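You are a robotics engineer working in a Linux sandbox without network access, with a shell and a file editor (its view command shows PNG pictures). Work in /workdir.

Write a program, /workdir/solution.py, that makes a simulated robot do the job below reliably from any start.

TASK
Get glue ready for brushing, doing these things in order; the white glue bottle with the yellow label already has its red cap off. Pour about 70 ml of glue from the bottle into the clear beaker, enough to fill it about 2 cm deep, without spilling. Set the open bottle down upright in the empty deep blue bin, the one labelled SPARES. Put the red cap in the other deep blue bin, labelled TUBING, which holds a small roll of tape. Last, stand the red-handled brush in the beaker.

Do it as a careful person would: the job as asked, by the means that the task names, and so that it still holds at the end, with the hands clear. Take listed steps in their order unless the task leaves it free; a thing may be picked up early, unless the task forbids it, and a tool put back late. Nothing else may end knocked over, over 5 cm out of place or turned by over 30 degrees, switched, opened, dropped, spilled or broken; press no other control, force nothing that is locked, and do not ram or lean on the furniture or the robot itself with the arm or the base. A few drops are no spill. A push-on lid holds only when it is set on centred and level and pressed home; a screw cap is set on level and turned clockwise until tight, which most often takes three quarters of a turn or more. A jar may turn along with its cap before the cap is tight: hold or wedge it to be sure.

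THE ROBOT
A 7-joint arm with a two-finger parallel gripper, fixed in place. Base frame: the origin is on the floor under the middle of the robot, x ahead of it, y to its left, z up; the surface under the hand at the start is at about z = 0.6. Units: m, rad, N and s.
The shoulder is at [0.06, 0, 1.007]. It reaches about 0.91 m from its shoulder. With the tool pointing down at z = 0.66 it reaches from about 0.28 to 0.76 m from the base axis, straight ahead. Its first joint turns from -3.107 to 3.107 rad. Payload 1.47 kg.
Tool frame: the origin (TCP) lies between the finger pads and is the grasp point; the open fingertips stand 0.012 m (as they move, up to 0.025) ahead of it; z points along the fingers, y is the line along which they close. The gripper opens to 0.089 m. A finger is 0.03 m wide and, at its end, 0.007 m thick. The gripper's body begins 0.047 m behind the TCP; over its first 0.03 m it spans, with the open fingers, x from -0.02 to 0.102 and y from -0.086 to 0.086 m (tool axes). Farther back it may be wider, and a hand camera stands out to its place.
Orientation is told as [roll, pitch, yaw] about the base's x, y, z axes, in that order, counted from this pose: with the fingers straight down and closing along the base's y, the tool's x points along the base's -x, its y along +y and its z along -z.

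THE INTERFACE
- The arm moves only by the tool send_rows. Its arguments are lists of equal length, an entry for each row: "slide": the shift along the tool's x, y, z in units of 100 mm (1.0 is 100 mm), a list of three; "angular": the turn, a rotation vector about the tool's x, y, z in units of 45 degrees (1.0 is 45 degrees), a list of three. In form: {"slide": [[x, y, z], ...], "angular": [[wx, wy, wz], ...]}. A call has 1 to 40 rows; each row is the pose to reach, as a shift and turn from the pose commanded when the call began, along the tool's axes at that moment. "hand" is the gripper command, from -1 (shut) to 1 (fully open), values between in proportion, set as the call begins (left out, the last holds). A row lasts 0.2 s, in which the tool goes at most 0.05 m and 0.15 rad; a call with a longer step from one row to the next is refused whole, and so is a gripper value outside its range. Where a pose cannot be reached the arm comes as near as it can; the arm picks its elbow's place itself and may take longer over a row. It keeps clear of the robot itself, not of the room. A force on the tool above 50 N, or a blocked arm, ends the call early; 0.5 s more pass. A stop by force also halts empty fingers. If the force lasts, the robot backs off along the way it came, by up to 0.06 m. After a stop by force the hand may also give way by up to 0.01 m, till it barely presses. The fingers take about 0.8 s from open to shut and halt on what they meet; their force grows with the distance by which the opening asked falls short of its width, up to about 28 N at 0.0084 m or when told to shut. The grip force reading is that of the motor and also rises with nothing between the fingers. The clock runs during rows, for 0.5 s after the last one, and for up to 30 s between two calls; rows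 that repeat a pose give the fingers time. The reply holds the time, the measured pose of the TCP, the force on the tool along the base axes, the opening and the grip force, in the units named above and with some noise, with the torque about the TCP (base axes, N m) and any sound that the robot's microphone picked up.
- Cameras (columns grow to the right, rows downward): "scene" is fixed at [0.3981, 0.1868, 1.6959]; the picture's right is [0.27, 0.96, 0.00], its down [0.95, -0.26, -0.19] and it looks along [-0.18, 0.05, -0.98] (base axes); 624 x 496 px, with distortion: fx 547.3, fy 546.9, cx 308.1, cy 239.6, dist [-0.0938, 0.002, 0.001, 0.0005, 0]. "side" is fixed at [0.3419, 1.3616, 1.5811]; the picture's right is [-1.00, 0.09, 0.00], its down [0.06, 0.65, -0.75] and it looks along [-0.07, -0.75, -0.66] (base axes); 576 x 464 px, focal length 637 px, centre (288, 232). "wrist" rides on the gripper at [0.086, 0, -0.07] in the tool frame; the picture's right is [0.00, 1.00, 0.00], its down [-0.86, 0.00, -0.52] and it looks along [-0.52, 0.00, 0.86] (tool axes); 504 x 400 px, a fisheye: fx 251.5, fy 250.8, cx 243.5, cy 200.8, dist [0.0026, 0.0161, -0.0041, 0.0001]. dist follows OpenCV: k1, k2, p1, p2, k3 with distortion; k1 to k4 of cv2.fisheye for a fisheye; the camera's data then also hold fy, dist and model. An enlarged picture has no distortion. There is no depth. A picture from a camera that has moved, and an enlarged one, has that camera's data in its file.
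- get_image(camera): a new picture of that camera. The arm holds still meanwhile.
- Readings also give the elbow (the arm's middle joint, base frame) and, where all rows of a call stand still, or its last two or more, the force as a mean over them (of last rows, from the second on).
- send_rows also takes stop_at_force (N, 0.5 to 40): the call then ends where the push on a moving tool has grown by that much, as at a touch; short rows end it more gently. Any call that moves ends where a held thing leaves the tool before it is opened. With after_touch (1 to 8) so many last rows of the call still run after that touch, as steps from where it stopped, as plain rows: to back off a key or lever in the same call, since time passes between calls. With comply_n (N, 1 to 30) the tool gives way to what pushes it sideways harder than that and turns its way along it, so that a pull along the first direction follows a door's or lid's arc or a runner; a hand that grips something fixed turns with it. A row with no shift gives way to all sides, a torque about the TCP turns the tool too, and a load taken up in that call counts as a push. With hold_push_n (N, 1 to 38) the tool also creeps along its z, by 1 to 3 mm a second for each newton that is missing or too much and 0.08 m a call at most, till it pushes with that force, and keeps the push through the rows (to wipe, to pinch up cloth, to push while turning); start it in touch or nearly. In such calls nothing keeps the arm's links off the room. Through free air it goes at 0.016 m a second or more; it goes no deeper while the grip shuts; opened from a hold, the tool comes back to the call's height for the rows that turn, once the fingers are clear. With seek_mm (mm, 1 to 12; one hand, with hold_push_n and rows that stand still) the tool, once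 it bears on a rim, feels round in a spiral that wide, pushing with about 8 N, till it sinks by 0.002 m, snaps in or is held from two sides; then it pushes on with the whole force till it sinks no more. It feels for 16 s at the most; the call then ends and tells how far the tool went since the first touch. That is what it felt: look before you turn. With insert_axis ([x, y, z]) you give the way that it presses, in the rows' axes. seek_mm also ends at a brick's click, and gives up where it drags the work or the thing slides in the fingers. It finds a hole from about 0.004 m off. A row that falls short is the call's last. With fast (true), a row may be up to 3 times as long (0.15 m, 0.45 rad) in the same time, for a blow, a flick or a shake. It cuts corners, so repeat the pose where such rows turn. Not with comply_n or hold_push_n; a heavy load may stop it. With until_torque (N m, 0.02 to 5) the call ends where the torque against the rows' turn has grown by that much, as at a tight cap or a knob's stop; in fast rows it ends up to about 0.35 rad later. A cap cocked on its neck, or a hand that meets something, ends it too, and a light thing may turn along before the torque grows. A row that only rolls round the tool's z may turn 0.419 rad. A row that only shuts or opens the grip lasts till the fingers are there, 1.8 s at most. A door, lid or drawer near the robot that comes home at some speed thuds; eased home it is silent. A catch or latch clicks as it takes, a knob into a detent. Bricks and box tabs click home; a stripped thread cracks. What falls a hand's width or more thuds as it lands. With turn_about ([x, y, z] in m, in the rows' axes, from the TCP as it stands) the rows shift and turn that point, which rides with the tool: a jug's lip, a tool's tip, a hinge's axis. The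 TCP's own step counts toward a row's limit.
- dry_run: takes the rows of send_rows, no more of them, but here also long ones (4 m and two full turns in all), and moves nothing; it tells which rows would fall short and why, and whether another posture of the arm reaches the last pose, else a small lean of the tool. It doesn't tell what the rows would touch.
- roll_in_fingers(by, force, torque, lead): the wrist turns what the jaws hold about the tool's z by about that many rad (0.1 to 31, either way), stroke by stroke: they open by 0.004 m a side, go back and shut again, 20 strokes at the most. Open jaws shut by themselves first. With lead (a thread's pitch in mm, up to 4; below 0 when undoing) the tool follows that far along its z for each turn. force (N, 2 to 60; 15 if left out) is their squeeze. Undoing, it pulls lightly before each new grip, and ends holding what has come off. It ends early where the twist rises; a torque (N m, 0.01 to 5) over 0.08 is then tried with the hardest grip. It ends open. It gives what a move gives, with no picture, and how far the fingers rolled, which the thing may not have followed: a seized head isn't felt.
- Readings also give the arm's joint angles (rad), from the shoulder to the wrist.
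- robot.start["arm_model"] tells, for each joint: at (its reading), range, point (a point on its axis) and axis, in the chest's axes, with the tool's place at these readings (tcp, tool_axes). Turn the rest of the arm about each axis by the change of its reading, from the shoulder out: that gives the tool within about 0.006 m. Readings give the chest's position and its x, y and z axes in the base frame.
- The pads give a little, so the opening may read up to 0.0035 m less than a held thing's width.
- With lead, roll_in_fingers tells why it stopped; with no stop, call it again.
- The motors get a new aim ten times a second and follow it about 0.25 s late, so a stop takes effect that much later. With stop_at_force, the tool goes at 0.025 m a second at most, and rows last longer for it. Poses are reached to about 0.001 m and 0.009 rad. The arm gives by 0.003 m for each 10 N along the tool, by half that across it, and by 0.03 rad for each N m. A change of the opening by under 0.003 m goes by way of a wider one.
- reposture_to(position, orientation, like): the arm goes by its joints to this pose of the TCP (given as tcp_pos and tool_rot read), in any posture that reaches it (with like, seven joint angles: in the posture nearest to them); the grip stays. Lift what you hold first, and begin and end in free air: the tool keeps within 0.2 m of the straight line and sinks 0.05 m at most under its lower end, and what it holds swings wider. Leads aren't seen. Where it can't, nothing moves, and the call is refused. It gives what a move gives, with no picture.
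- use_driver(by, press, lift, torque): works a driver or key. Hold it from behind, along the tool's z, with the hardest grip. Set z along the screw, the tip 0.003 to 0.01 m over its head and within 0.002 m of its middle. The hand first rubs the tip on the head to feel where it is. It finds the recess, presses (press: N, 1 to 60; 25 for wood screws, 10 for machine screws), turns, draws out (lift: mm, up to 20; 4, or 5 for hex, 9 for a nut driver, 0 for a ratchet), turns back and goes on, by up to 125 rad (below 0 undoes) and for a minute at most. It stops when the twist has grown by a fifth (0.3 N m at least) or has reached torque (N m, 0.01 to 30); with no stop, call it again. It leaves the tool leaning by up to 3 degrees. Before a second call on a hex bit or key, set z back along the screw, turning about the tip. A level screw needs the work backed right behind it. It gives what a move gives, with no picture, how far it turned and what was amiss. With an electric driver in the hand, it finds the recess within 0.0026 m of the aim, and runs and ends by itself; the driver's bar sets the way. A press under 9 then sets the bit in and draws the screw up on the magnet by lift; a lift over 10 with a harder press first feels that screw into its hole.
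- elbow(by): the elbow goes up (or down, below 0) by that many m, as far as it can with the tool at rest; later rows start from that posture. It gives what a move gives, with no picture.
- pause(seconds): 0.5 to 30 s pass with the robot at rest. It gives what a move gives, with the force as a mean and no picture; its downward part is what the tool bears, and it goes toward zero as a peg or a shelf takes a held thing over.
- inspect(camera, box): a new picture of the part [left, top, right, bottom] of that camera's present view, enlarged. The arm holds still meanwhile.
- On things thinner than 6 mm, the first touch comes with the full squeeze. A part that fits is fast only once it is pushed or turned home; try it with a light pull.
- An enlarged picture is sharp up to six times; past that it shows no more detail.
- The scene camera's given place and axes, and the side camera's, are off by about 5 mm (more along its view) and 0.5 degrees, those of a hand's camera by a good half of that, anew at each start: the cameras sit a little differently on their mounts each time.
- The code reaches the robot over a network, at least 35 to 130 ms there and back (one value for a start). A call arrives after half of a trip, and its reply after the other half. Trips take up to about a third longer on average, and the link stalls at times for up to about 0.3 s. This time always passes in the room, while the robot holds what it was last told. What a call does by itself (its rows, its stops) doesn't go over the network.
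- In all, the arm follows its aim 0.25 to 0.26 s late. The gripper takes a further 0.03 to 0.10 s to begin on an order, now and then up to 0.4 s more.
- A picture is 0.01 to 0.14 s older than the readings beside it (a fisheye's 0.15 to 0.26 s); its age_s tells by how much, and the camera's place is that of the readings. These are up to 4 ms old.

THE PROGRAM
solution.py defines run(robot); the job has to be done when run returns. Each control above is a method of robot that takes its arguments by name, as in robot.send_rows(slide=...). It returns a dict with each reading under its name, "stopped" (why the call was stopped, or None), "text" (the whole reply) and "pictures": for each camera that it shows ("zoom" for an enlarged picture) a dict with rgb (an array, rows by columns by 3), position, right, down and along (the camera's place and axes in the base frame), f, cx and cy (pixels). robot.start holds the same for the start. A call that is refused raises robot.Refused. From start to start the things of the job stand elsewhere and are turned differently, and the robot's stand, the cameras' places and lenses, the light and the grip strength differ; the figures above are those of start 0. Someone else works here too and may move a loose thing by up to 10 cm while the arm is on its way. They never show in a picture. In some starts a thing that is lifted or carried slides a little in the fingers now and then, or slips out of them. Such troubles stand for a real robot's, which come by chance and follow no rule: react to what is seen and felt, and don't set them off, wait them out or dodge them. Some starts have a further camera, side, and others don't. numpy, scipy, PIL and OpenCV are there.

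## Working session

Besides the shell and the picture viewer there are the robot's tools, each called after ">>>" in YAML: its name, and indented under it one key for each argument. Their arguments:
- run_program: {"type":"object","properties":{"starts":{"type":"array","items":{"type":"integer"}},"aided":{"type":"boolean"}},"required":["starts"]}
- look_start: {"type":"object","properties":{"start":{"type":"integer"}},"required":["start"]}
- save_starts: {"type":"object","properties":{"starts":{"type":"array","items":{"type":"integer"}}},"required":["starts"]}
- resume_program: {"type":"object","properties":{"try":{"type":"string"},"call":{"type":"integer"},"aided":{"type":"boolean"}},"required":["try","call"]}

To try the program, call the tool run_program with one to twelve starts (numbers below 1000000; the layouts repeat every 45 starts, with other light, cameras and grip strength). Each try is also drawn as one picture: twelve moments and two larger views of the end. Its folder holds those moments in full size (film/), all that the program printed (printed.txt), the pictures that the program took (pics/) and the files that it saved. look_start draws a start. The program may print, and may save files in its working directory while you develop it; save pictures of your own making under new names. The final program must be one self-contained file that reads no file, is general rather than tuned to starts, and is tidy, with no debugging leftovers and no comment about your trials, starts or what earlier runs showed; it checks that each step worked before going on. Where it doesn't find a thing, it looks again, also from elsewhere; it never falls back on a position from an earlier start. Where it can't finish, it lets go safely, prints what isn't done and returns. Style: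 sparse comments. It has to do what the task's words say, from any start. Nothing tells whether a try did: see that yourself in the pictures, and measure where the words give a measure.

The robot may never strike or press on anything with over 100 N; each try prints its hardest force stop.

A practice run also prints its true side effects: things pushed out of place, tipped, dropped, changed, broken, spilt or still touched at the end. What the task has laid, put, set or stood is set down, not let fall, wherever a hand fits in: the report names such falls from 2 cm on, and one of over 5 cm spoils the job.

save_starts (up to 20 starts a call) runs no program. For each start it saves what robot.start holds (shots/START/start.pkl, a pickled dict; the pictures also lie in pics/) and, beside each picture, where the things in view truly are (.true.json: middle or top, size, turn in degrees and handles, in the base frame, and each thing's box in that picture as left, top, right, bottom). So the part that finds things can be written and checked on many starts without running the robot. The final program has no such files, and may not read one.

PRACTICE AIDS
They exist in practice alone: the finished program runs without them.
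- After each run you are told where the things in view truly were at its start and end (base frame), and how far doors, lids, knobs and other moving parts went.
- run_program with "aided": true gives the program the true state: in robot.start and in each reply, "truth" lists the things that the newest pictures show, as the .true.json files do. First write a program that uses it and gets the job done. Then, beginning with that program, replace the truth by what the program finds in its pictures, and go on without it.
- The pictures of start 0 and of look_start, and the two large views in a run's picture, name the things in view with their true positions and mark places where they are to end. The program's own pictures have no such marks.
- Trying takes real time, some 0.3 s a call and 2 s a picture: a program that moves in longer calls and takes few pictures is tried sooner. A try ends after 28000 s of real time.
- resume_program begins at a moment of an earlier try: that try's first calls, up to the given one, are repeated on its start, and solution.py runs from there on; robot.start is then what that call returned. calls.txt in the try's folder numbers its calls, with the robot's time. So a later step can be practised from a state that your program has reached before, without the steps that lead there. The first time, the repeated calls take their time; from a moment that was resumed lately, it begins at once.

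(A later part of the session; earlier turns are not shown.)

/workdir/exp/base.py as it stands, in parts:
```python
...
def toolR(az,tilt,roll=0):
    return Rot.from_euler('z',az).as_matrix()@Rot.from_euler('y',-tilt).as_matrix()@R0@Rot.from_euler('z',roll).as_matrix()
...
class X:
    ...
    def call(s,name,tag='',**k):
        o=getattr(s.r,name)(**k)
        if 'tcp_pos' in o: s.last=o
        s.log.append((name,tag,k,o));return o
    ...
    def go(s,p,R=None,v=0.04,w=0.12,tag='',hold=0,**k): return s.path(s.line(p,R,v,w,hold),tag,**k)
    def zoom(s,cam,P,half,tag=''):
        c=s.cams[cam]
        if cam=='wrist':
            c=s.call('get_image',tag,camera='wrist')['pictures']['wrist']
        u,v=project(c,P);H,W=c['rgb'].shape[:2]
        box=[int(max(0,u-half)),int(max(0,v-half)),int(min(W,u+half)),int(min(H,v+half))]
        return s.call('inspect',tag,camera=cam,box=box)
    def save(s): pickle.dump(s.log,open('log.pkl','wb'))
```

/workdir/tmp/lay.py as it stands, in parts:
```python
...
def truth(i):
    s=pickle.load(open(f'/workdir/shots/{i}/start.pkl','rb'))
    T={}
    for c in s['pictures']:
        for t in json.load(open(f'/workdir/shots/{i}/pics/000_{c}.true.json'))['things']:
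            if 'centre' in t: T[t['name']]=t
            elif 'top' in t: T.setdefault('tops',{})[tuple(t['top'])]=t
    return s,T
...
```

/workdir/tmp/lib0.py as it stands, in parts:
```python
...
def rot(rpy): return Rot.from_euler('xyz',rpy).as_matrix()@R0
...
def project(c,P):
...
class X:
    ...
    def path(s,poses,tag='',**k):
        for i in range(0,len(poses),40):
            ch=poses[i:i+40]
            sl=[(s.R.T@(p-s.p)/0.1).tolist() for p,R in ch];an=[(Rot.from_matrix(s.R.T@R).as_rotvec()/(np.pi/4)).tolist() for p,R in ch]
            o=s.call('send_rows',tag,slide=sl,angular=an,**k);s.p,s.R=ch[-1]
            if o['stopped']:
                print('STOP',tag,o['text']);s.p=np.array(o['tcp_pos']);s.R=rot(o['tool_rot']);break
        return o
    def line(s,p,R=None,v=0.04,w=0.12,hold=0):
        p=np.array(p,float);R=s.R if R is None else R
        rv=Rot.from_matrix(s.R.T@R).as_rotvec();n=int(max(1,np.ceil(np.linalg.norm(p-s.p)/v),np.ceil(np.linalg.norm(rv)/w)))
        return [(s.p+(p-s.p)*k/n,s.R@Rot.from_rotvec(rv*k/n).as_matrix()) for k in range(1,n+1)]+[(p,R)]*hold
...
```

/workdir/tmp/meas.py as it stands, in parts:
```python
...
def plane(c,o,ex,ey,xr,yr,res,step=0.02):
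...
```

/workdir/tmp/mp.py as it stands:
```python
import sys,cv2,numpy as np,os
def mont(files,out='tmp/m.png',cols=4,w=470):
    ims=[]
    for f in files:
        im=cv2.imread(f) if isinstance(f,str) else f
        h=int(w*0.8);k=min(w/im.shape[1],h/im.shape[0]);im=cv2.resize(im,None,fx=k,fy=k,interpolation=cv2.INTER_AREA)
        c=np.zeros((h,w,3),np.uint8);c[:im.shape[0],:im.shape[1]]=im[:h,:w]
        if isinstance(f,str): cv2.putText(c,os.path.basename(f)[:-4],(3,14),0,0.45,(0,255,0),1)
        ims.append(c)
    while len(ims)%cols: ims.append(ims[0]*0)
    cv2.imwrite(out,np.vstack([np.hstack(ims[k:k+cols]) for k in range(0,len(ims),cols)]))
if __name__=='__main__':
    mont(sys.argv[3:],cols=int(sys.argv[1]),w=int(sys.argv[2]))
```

View /workdir/tmp/m.png

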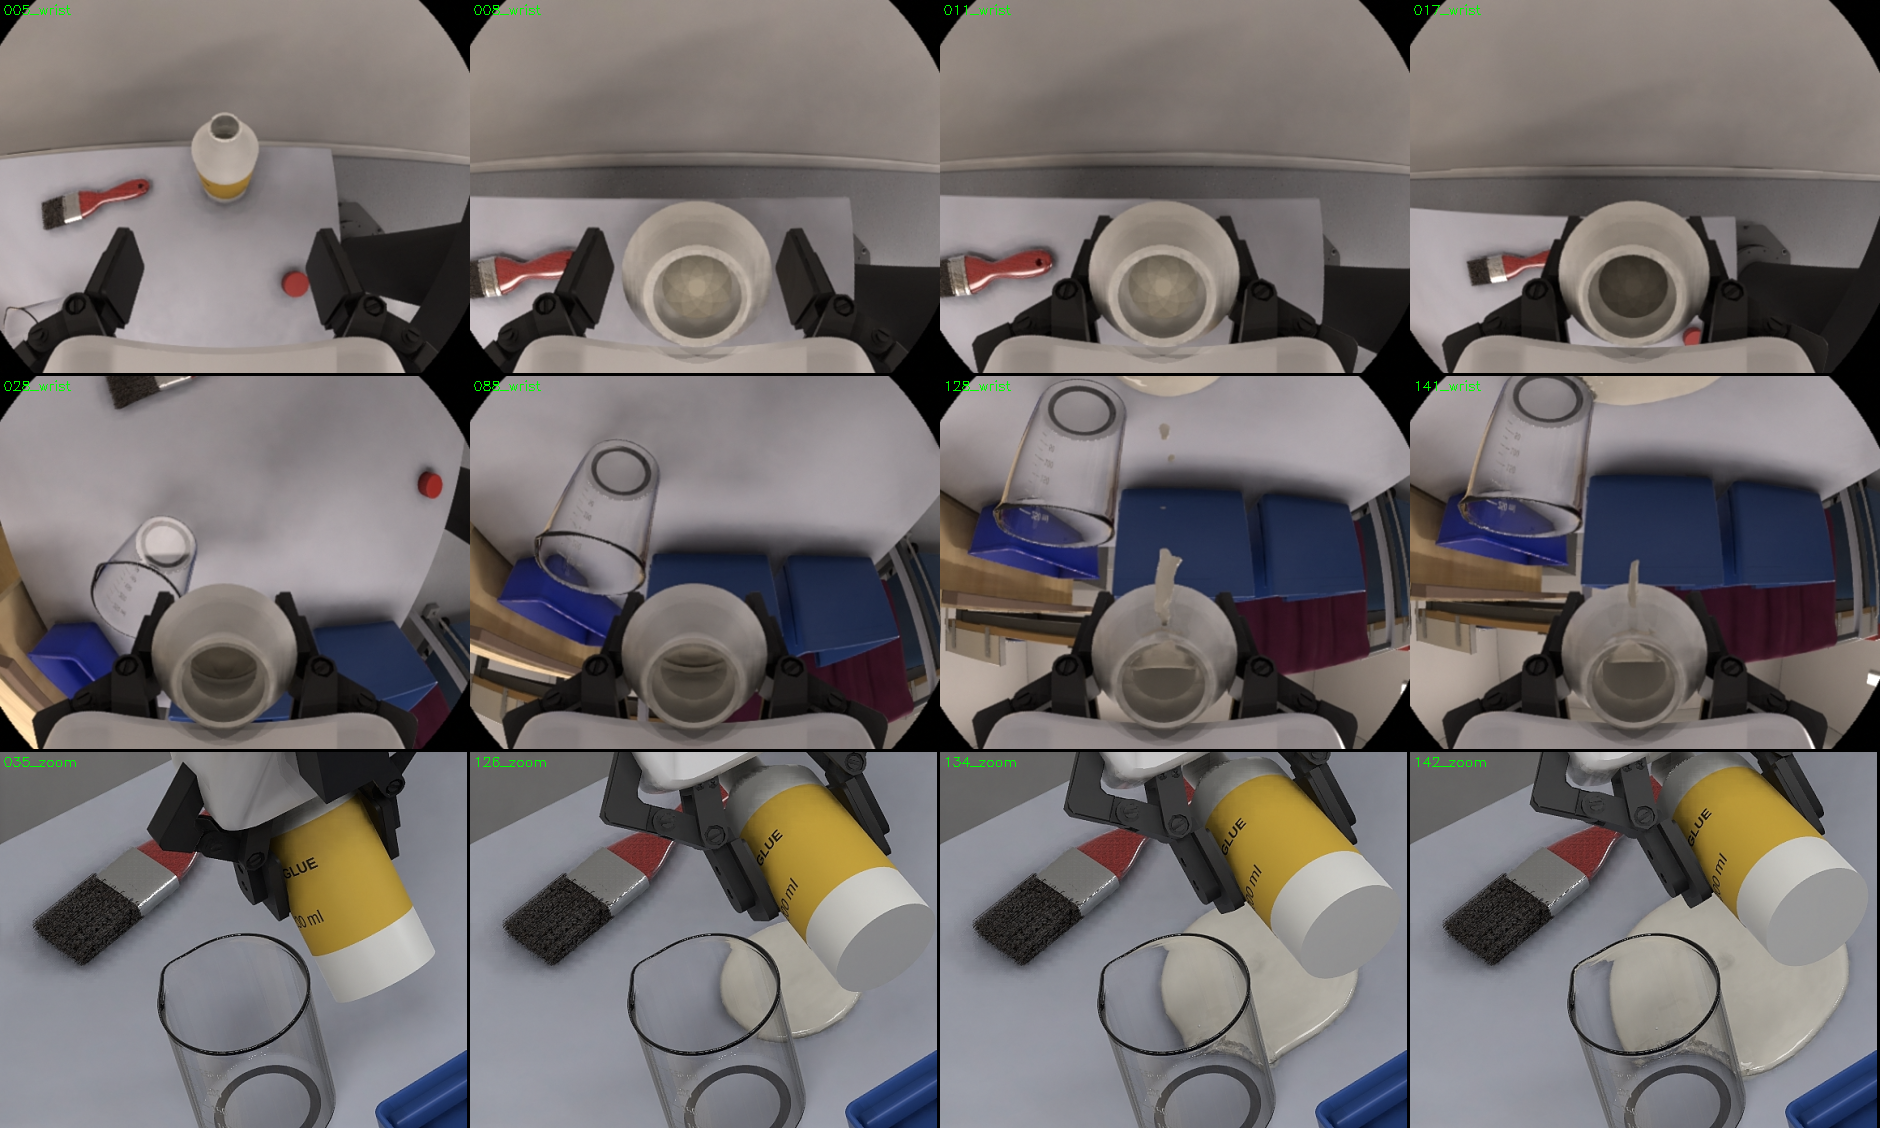

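```bash
cd /workdir; cat exp/base.py exp/kin.py > solution.py; cat >> solution.py <<'E'
def run(robot):
    x=X(robot)
    try:
        c=np.array([0.334,0.276,0])
        Q=Rot.from_euler('z',45,degrees=True).as_matrix()
        def W(a,b,z): return Q@np.array([a,b,z])+[0.06,0,0]
        for p in [W(.57,.34,.66),W(.39,.29,.66),W(.76,.27,.64)]:
            x.zoom('scene',p,62);x.zoom('side',p,80)
        for p,R in [(W(.40,.05,.9),toolR(np.pi/4,0)),(W(.45,.25,.88),toolR(np.pi/4,0)),(W(.57,.34,.82),toolR(np.pi/4,0)),(W(.55,.33,.80),toolR(3*np.pi/4,0)),(W(.39,.28,.80),toolR(3*np.pi/4,0))]:
            x.go(p,R);x.call('get_image',camera='wrist')
        o=x.call('inspect',camera='wrist',box=[100,50,400,300]);print({k:(v.shape if k=='rgb' else v) for k,v in o['pictures']['zoom'].items()},o['text'])
        for g in [0.028,0.052,0.0]:
            x.go(x.p,hand=g/0.0443-1,hold=6);x.call('get_image',camera='wrist')
    finally: x.save()
E
```

```text
(no output)
```

>>> run_program:
  starts: [3]
  aided: true

```text
start 3: the program ran to its end; ended at 23 s after 23 calls; force stops 0; side effects: none; picture: runs/006_start3/film.png
truly, at the start (base frame, m): glue bottle middle [0.379, 0.192, 0.666], turned -152.0 degrees; lab beaker middle [0.567, 0.641, 0.647], turned 5.0 degrees; shelf bin top [0.221, 0.643, 0.604], turned 50.0 degrees; glue bottle cap middle [0.332, 0.233, 0.608], turned -135.0 degrees; shelf bin top [0.132, 0.486, 0.604], turned -135.0 degrees; glue brush middle [0.625, 0.44, 0.606], turned 29.0 degrees
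truly, at the end (base frame, m): glue bottle middle [0.379, 0.192, 0.666], turned -152.0 degrees; lab beaker middle [0.567, 0.641, 0.647], turned 5.0 degrees; shelf bin top [0.221, 0.643, 0.604], turned 50.0 degrees; glue bottle cap middle [0.332, 0.233, 0.608], turned -135.0 degrees; shelf bin top [0.132, 0.486, 0.604], turned -135.0 degrees; glue brush middle [0.625, 0.44, 0.606], turned 29.0 degrees; tubing bin middle [0.132, 0.486, 0.662], turned -135.0 degrees; insulating tape middle [0.09, 0.528, 0.613], turned -135.0 degrees; maroon dust sheet middle [-0.109, 0.599, 0.67]; spares bin middle [0.221, 0.643, 0.662], turned 50.0 degrees; blue parts bin middle [0.411, 0.772, 0.637], turned -124.0 degrees
{'position': array([0.0924, 0.4637, 0.8788]), 'right': array([-0.9752, -0.2212, -0.0017]), 'down': array([-0.1903,  0.8351,  0.5163]), 'along': array([-0.1128,  0.5037, -0.8565]), 'f': 320.6, 'cx': 237.3, 'cy': 303.1, 'age_s': 0.237, 'rgb': (504, 504, 3)} 1.27 times; it has an f, cx and cy of its own
```

```bash
cd /workdir; python3 tmp/mp.py 4 470 $(ls runs/006_start3/pics/*.png | tail -n +4 | head -12)
python3 - <<'E'
import sys;sys.path.insert(0,'tmp');sys.path.insert(0,'exp')
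from meas import *
L=pickle.load(open('runs/006_start3/log.pkl','rb'))
Z=[list(o['pictures'].values())[0] for n,t,k,o in L if o['pictures']]
for n,t,k,o in L:
    if n=='send_rows': print(o['tcp_pos'],o['tool_rot'],o['finger_gap'],[l for l in o['text'].split('\n') if 'reach' in l])
print([t for t in L[-1][3]['truth'] if 'parts' in t['name']],[t for n,_,k,o in L for t in o.get('truth',[]) if 'parts' in t['name']][:1])
a=np.radians(50);ex=np.array([np.cos(a),np.sin(a),0]);ey=np.array([np.sin(a),-np.cos(a),0])
ims=[plane(Z[i],[0.221,0.643,z],ex,ey,(-0.1,0.1),(-0.15,0.15),0.0004,0.02) for i,z in [(0,0.725),(7,0.725),(9,0.725)]]
cv2.imwrite('tmp/m1.png',np.hstack(ims))
E
```

```text
[0.3078, 0.318, 0.9002] [-0.007, 0.002, 0.782] 0.0887 []
[0.2022, 0.4943, 0.8823] [-0.003, 0.0, 0.782] 0.0887 []
[0.2225, 0.6429, 0.8216] [-0.003, 0.0, 0.782] 0.0887 []
[0.2197, 0.6306, 0.8071] [-0.002, -0.002, 1.794] 0.0887 ['out of reach, approached as far as the arm can: row 10 (row 10: joint 7 at its end (1 is at the shoulder); short by 0.003 m and 0.122 rad)']
[0.0735, 0.5468, 0.8091] [-0.003, 0.0, 1.792] 0.0887 []
[0.0738, 0.5472, 0.8079] [0.0, 0.0, 1.792] 0.0285 []
[0.0739, 0.5472, 0.8078] [0.0, 0.0, 1.792] 0.0525 []
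[0.0739, 0.5472, 0.8079] [0.0, 0.0, 1.792] 0.0002 []
[{'name': 'blue parts bin', 'centre': [0.411, 0.772, 0.637], 'size': [0.105, 0.24, 0.075], 'yaw': -124.0, 'tilt': 0, 'foot_top_z': [0.6, 0.675]}] [{'name': 'blue parts bin', 'centre': [0.411, 0.772, 0.637], 'size': [0.105, 0.24, 0.075], 'yaw': -124.0, 'tilt': 0, 'foot_top_z': [0.6, 0.675]}]
```

View /workdir/tmp/m.png

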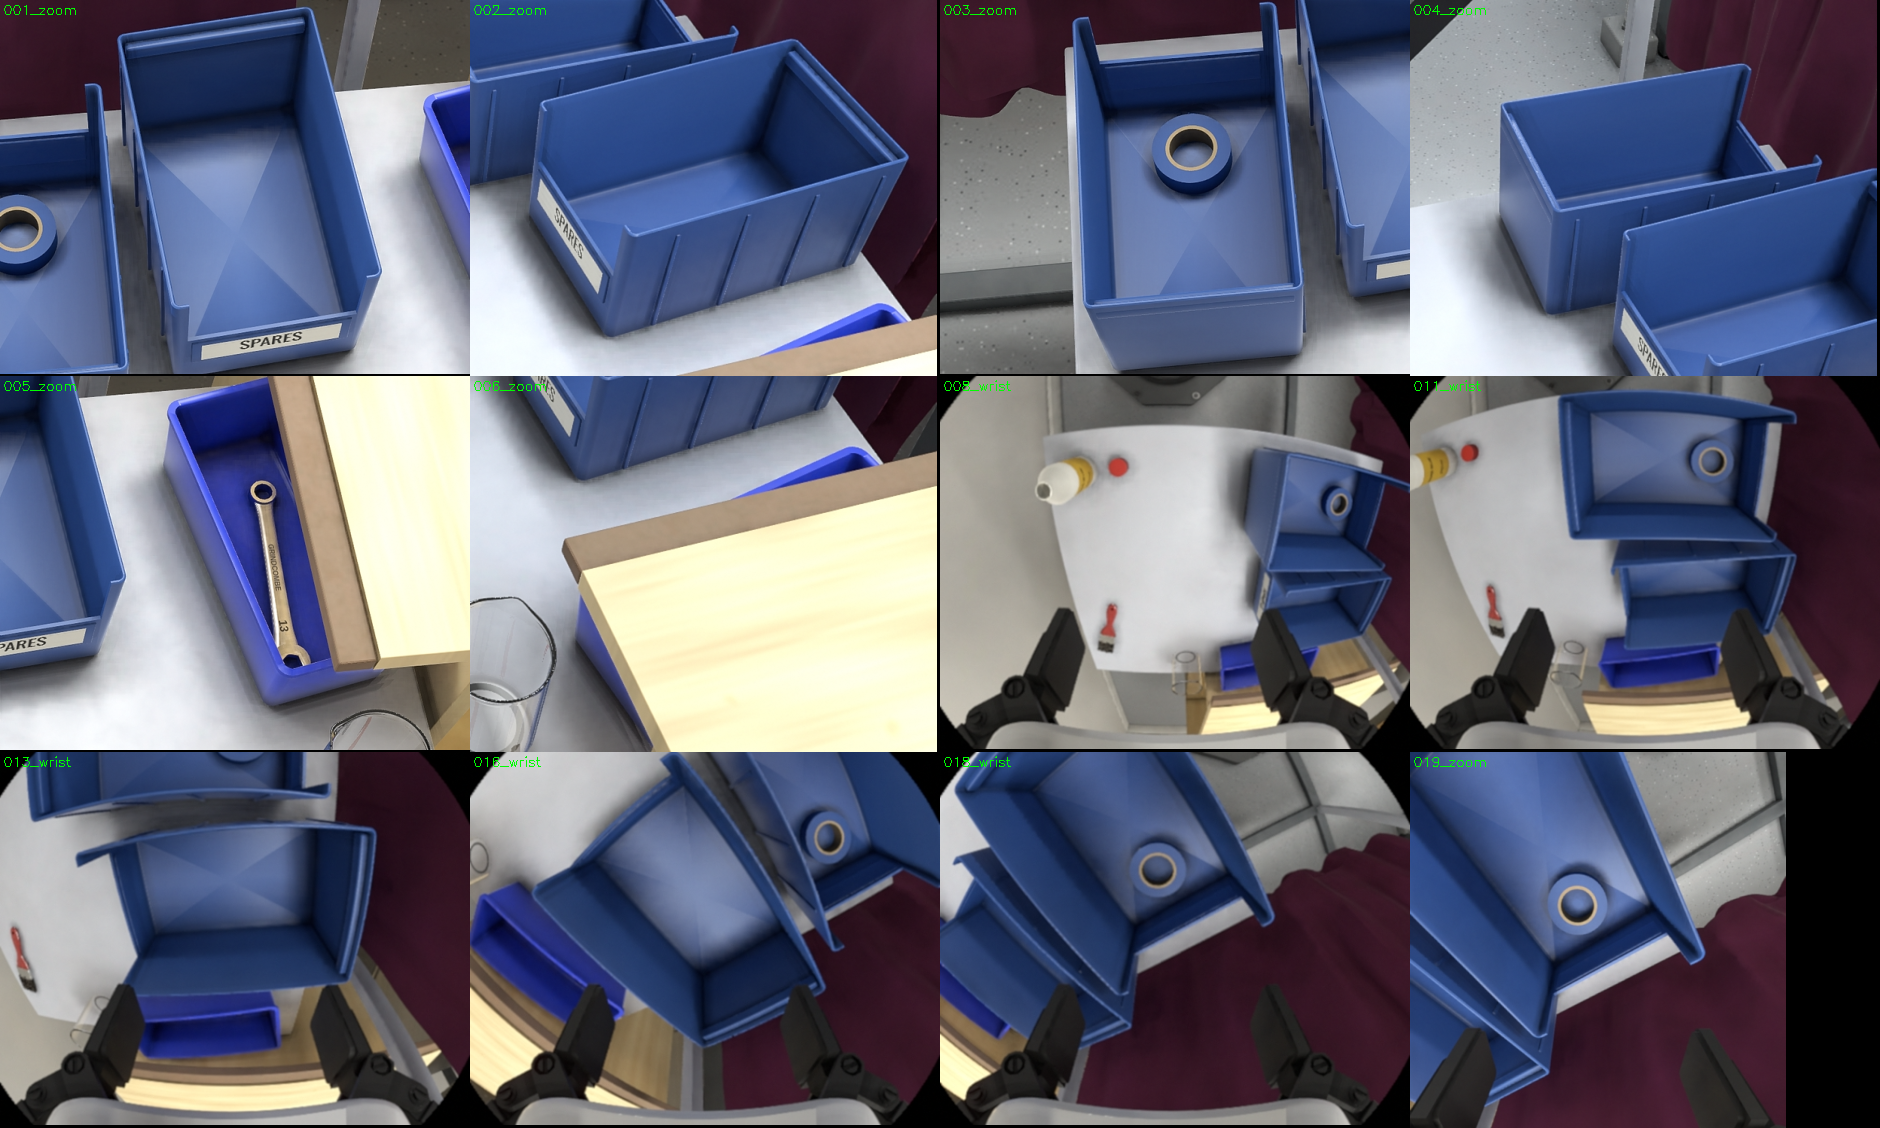

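View /workdir/tmp/m1.png

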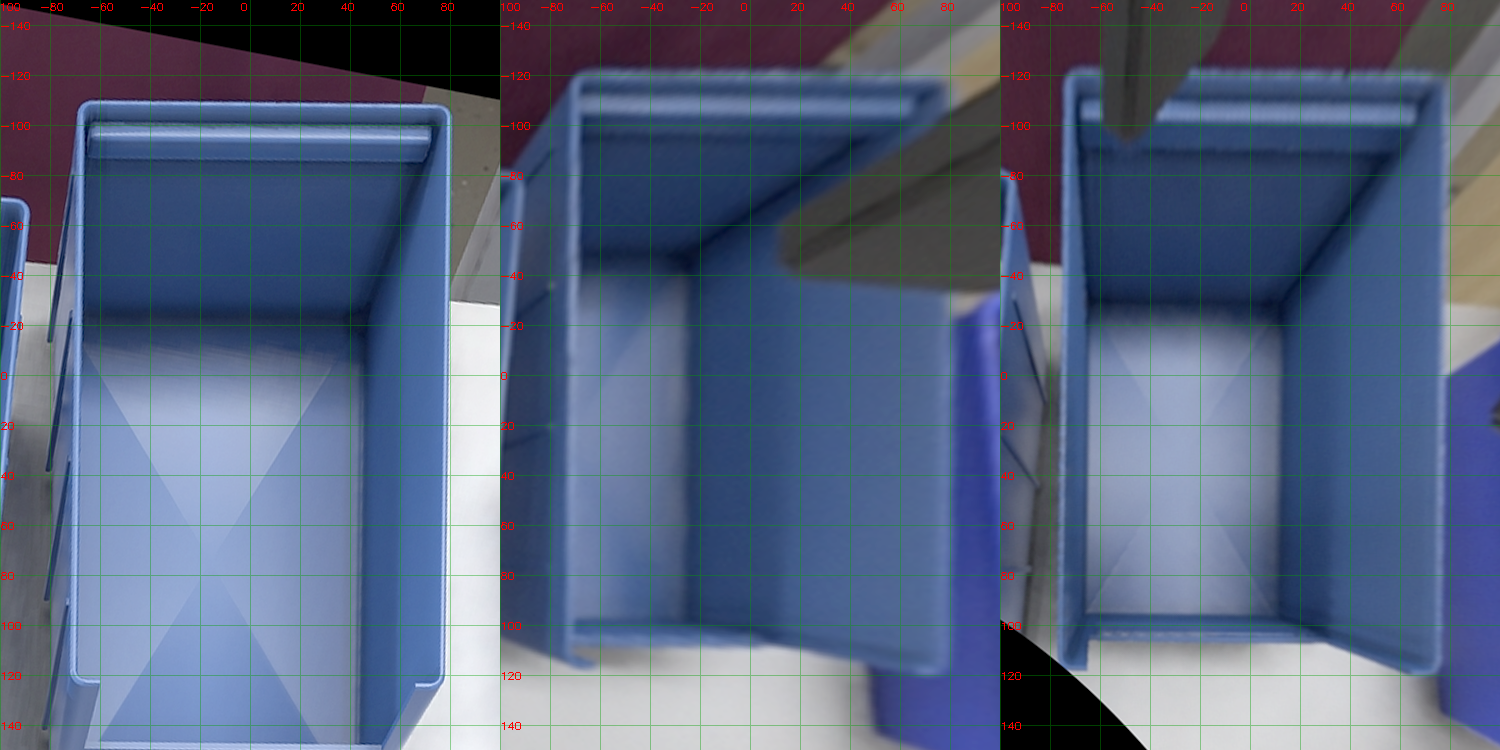

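```bash
cd /workdir; cat > tmp/c1.py <<'E'
import sys;sys.path.insert(0,'tmp');sys.path.insert(0,'exp')
from lay import *;from cam import *;from meas import plane
st=[]
for i in range(60):
    s,T=truth(i);c=s['pictures']['scene']
    u,v=np.meshgrid(np.arange(-0.3,0.3,0.001),np.arange(0.35,-0.25,-0.001));m=project(c,np.stack([u,v,u*0+0.742],-1)).astype(np.float32)
    im=cv2.remap(c['rgb'],m[...,0],m[...,1],1).astype(np.float32);im[(m[...,0]<0)|(m[...,0]>622)|(m[...,1]<0)|(m[...,1]>494)]=np.nan;st.append(im)
m=np.nan_to_num(np.nanpercentile(np.stack(st[:30]),35,axis=0));m=(255*(m/255)**0.6).astype(np.uint8)[:,:,::-1].copy()
for k in range(0,600,50):
    cv2.line(m,(k,0),(k,600),(0,120,0));cv2.putText(m,'%.2f'%(k*0.001-0.3),(k,20),0,0.4,(0,255,0))
    cv2.line(m,(0,k),(600,k),(0,120,0));cv2.putText(m,'%.2f'%(0.35-k*0.001),(10,k),0,0.4,(0,255,0))
import matplotlib
E
sed -i 's/^import matplotlib//' tmp/c1.py; cat >> tmp/c1.py <<'E'
S=np.full((600,900,3),255,np.uint8)
def add(c,P,col,cast):
    uv=project(c,np.array(P)).round().astype(int).reshape(-1,2)
    for u,v in uv:
        if 0<=u<c['rgb'].shape[1] and 0<=v<c['rgb'].shape[0]:
            p=np.log(c['rgb'][v,u]+8.);r,b=p[0]-p[1]-cast[0],p[2]-p[1]-cast[1]
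            cv2.circle(S,(int(300+r*300),int(330-b*180)),2,col,-1)
for i in range(60):
    s,T=truth(i)
    for c in s['pictures'].values():
        l=np.log(c['rgb']+8.);r=l[...,0]-l[...,1];b=l[...,2]-l[...,1];ok=(abs(r)<0.25)&(abs(b)<0.25)&(l[...,1]>4.3);cast=(np.median(r[ok]),np.median(b[ok]))
        add(c,np.array(T['glue bottle cap']['centre'])+[0,0,0.008],(0,0,255),cast)
        add(c,T['glue brush']['handles'][0],(0,128,255),cast)
        B=np.array(T['glue bottle']['centre']);d=c['position']-B;d[2]=0;d/=np.linalg.norm(d);add(c,B+0.026*d-[0,0,0.015],(0,200,200),cast)
        for p in T.get('tops',{}): add(c,np.array(p)+np.random.uniform(-0.05,0.05,(3,3))*[1,1,0]+[0,0,.06],(255,100,0),cast)
        a=np.radians(T['glue bottle cap']['yaw']+180);ex=np.array([np.cos(a),np.sin(a),0]);ey=np.array([-ex[1],ex[0],0]);x=np.dot(T['glue bottle cap']['centre'],ex)
        add(c,ex*(x+0.52)+ey*0.35+[0,0,0.75],(0,160,0),cast);add(c,ex*(x+0.1)+ey*0.6+[0,0,0.8],(128,0,128),cast);add(c,ex*(x+0.385)+ey*0.28+[0,0,0.65],(0,0,0),cast)
for k in np.arange(-1,2.1,0.5):
    cv2.line(S,(int(300+k*300),0),(int(300+k*300),600),(200,200,200));cv2.putText(S,'%.1f'%k,(int(300+k*300),15),0,0.4,0);cv2.line(S,(0,int(330-k*180)),(900,int(330-k*180)),(200,200,200));cv2.putText(S,'%.1f'%k,(0,int(330-k*180)),0,0.4,0)
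cv2.imwrite('tmp/m.png',np.hstack([m,S]))
E
python3 tmp/c1.py 2>&1 | grep -v Warn
```

```text
(no output)
```

View /workdir/tmp/m.png

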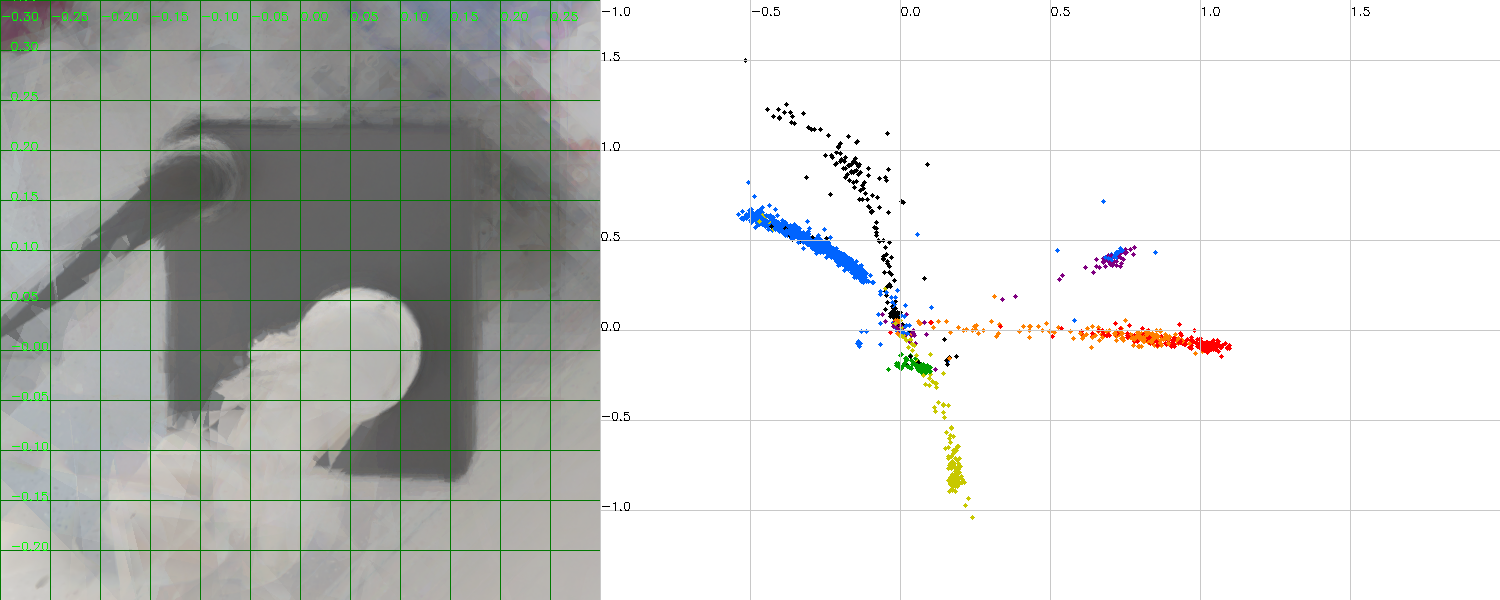

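```bash
cd /workdir; cat > tmp/c2.py <<'E'
import sys;sys.path.insert(0,'tmp');sys.path.insert(0,'exp')
from lay import *;from cam import *;from base import rot
ims=[];
for i in range(60):
    s,T=truth(i);c=s['pictures']['wrist'];ims.append(c['rgb'])
    if i<6 or i>56:
        R=rot(s['tool_rot']);print(i,c['f'],c['cx'],c['cy'],c['dist'],(R.T@(c['position']-s['tcp_pos'])).round(4),(R.T@c['along']).round(4),s['finger_gap'])
def tv(i):
    s,T=truth(i);c=s['pictures']['wrist'];R=rot(s['tool_rot']);p=np.array(s['tcp_pos'])
    im=cv2.resize((255*(c['rgb'][:,:,::-1]/255)**0.55).astype(np.uint8),None,fx=1.9,fy=1.9,interpolation=cv2.INTER_CUBIC)
    for sg in (-1,1):
        P=np.array([[x,sg*y,z] for y in (0.0443,0.0513) for x,z in [(0.015,-0.02),(0.015,0.012),(-0.015,0.012),(-0.015,-0.02)]])
        uv=((project(c,P@R.T+p)+0.5)*1.9-0.5).round().astype(int)
        cv2.polylines(im,[uv[:4]],False,(0,255,0));cv2.polylines(im,[uv[4:6]],False,(0,0,255))
    P=np.array([[0.02,y,-0.047] for y in np.linspace(-0.045,0.045,10)]);cv2.polylines(im,[((project(c,P@R.T+p)+0.5)*1.9-0.5).round().astype(int)],False,(0,255,0))
    return im[380:]
cv2.imwrite('tmp/m.png',np.vstack([np.hstack([tv(a),tv(b)]) for a,b in [(1,2),(3,4),(8,15)]]))
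E
python3 tmp/c2.py
```

```text
0 251.5 243.5 200.8 [ 0.0026  0.0161 -0.0041  0.0001] [ 0.0864  0.0002 -0.0698] [-5.165e-01  8.000e-04  8.563e-01] 0.0886
1 251.5 243.5 200.8 [ 0.0026  0.0161 -0.0041  0.0001] [ 0.086   0.     -0.0694] [-0.5165 -0.0009  0.8562] 0.0885
2 251.5 243.5 200.8 [ 0.0026  0.0161 -0.0041  0.0001] [ 0.0854  0.     -0.0699] [-5.178e-01  2.000e-04  8.555e-01] 0.0889
3 251.5 243.5 200.8 [ 0.0026  0.0161 -0.0041  0.0001] [ 0.0865  0.0004 -0.0697] [-0.5172 -0.0011  0.8559] 0.0887
4 251.5 243.5 200.8 [ 0.0026  0.0161 -0.0041  0.0001] [ 0.0865  0.0005 -0.07  ] [-5.163e-01  5.000e-04  8.564e-01] 0.0889
5 251.5 243.5 200.8 [ 0.0026  0.0161 -0.0041  0.0001] [ 0.0866 -0.0005 -0.0698] [-5.167e-01  5.000e-04  8.562e-01] 0.089
57 251.5 243.5 200.8 [ 0.0026  0.0161 -0.0041  0.0001] [ 0.0864  0.0004 -0.0699] [-0.5188  0.0011  0.8549] 0.0889
58 251.5 243.5 200.8 [ 0.0026  0.0161 -0.0041  0.0001] [ 0.0862 -0.0008 -0.0698] [-5.176e-01  8.000e-04  8.556e-01] 0.0888
59 251.5 243.5 200.8 [ 0.0026  0.0161 -0.0041  0.0001] [ 0.0869 -0.     -0.07  ] [-0.5175 -0.001   0.8557] 0.0888
```

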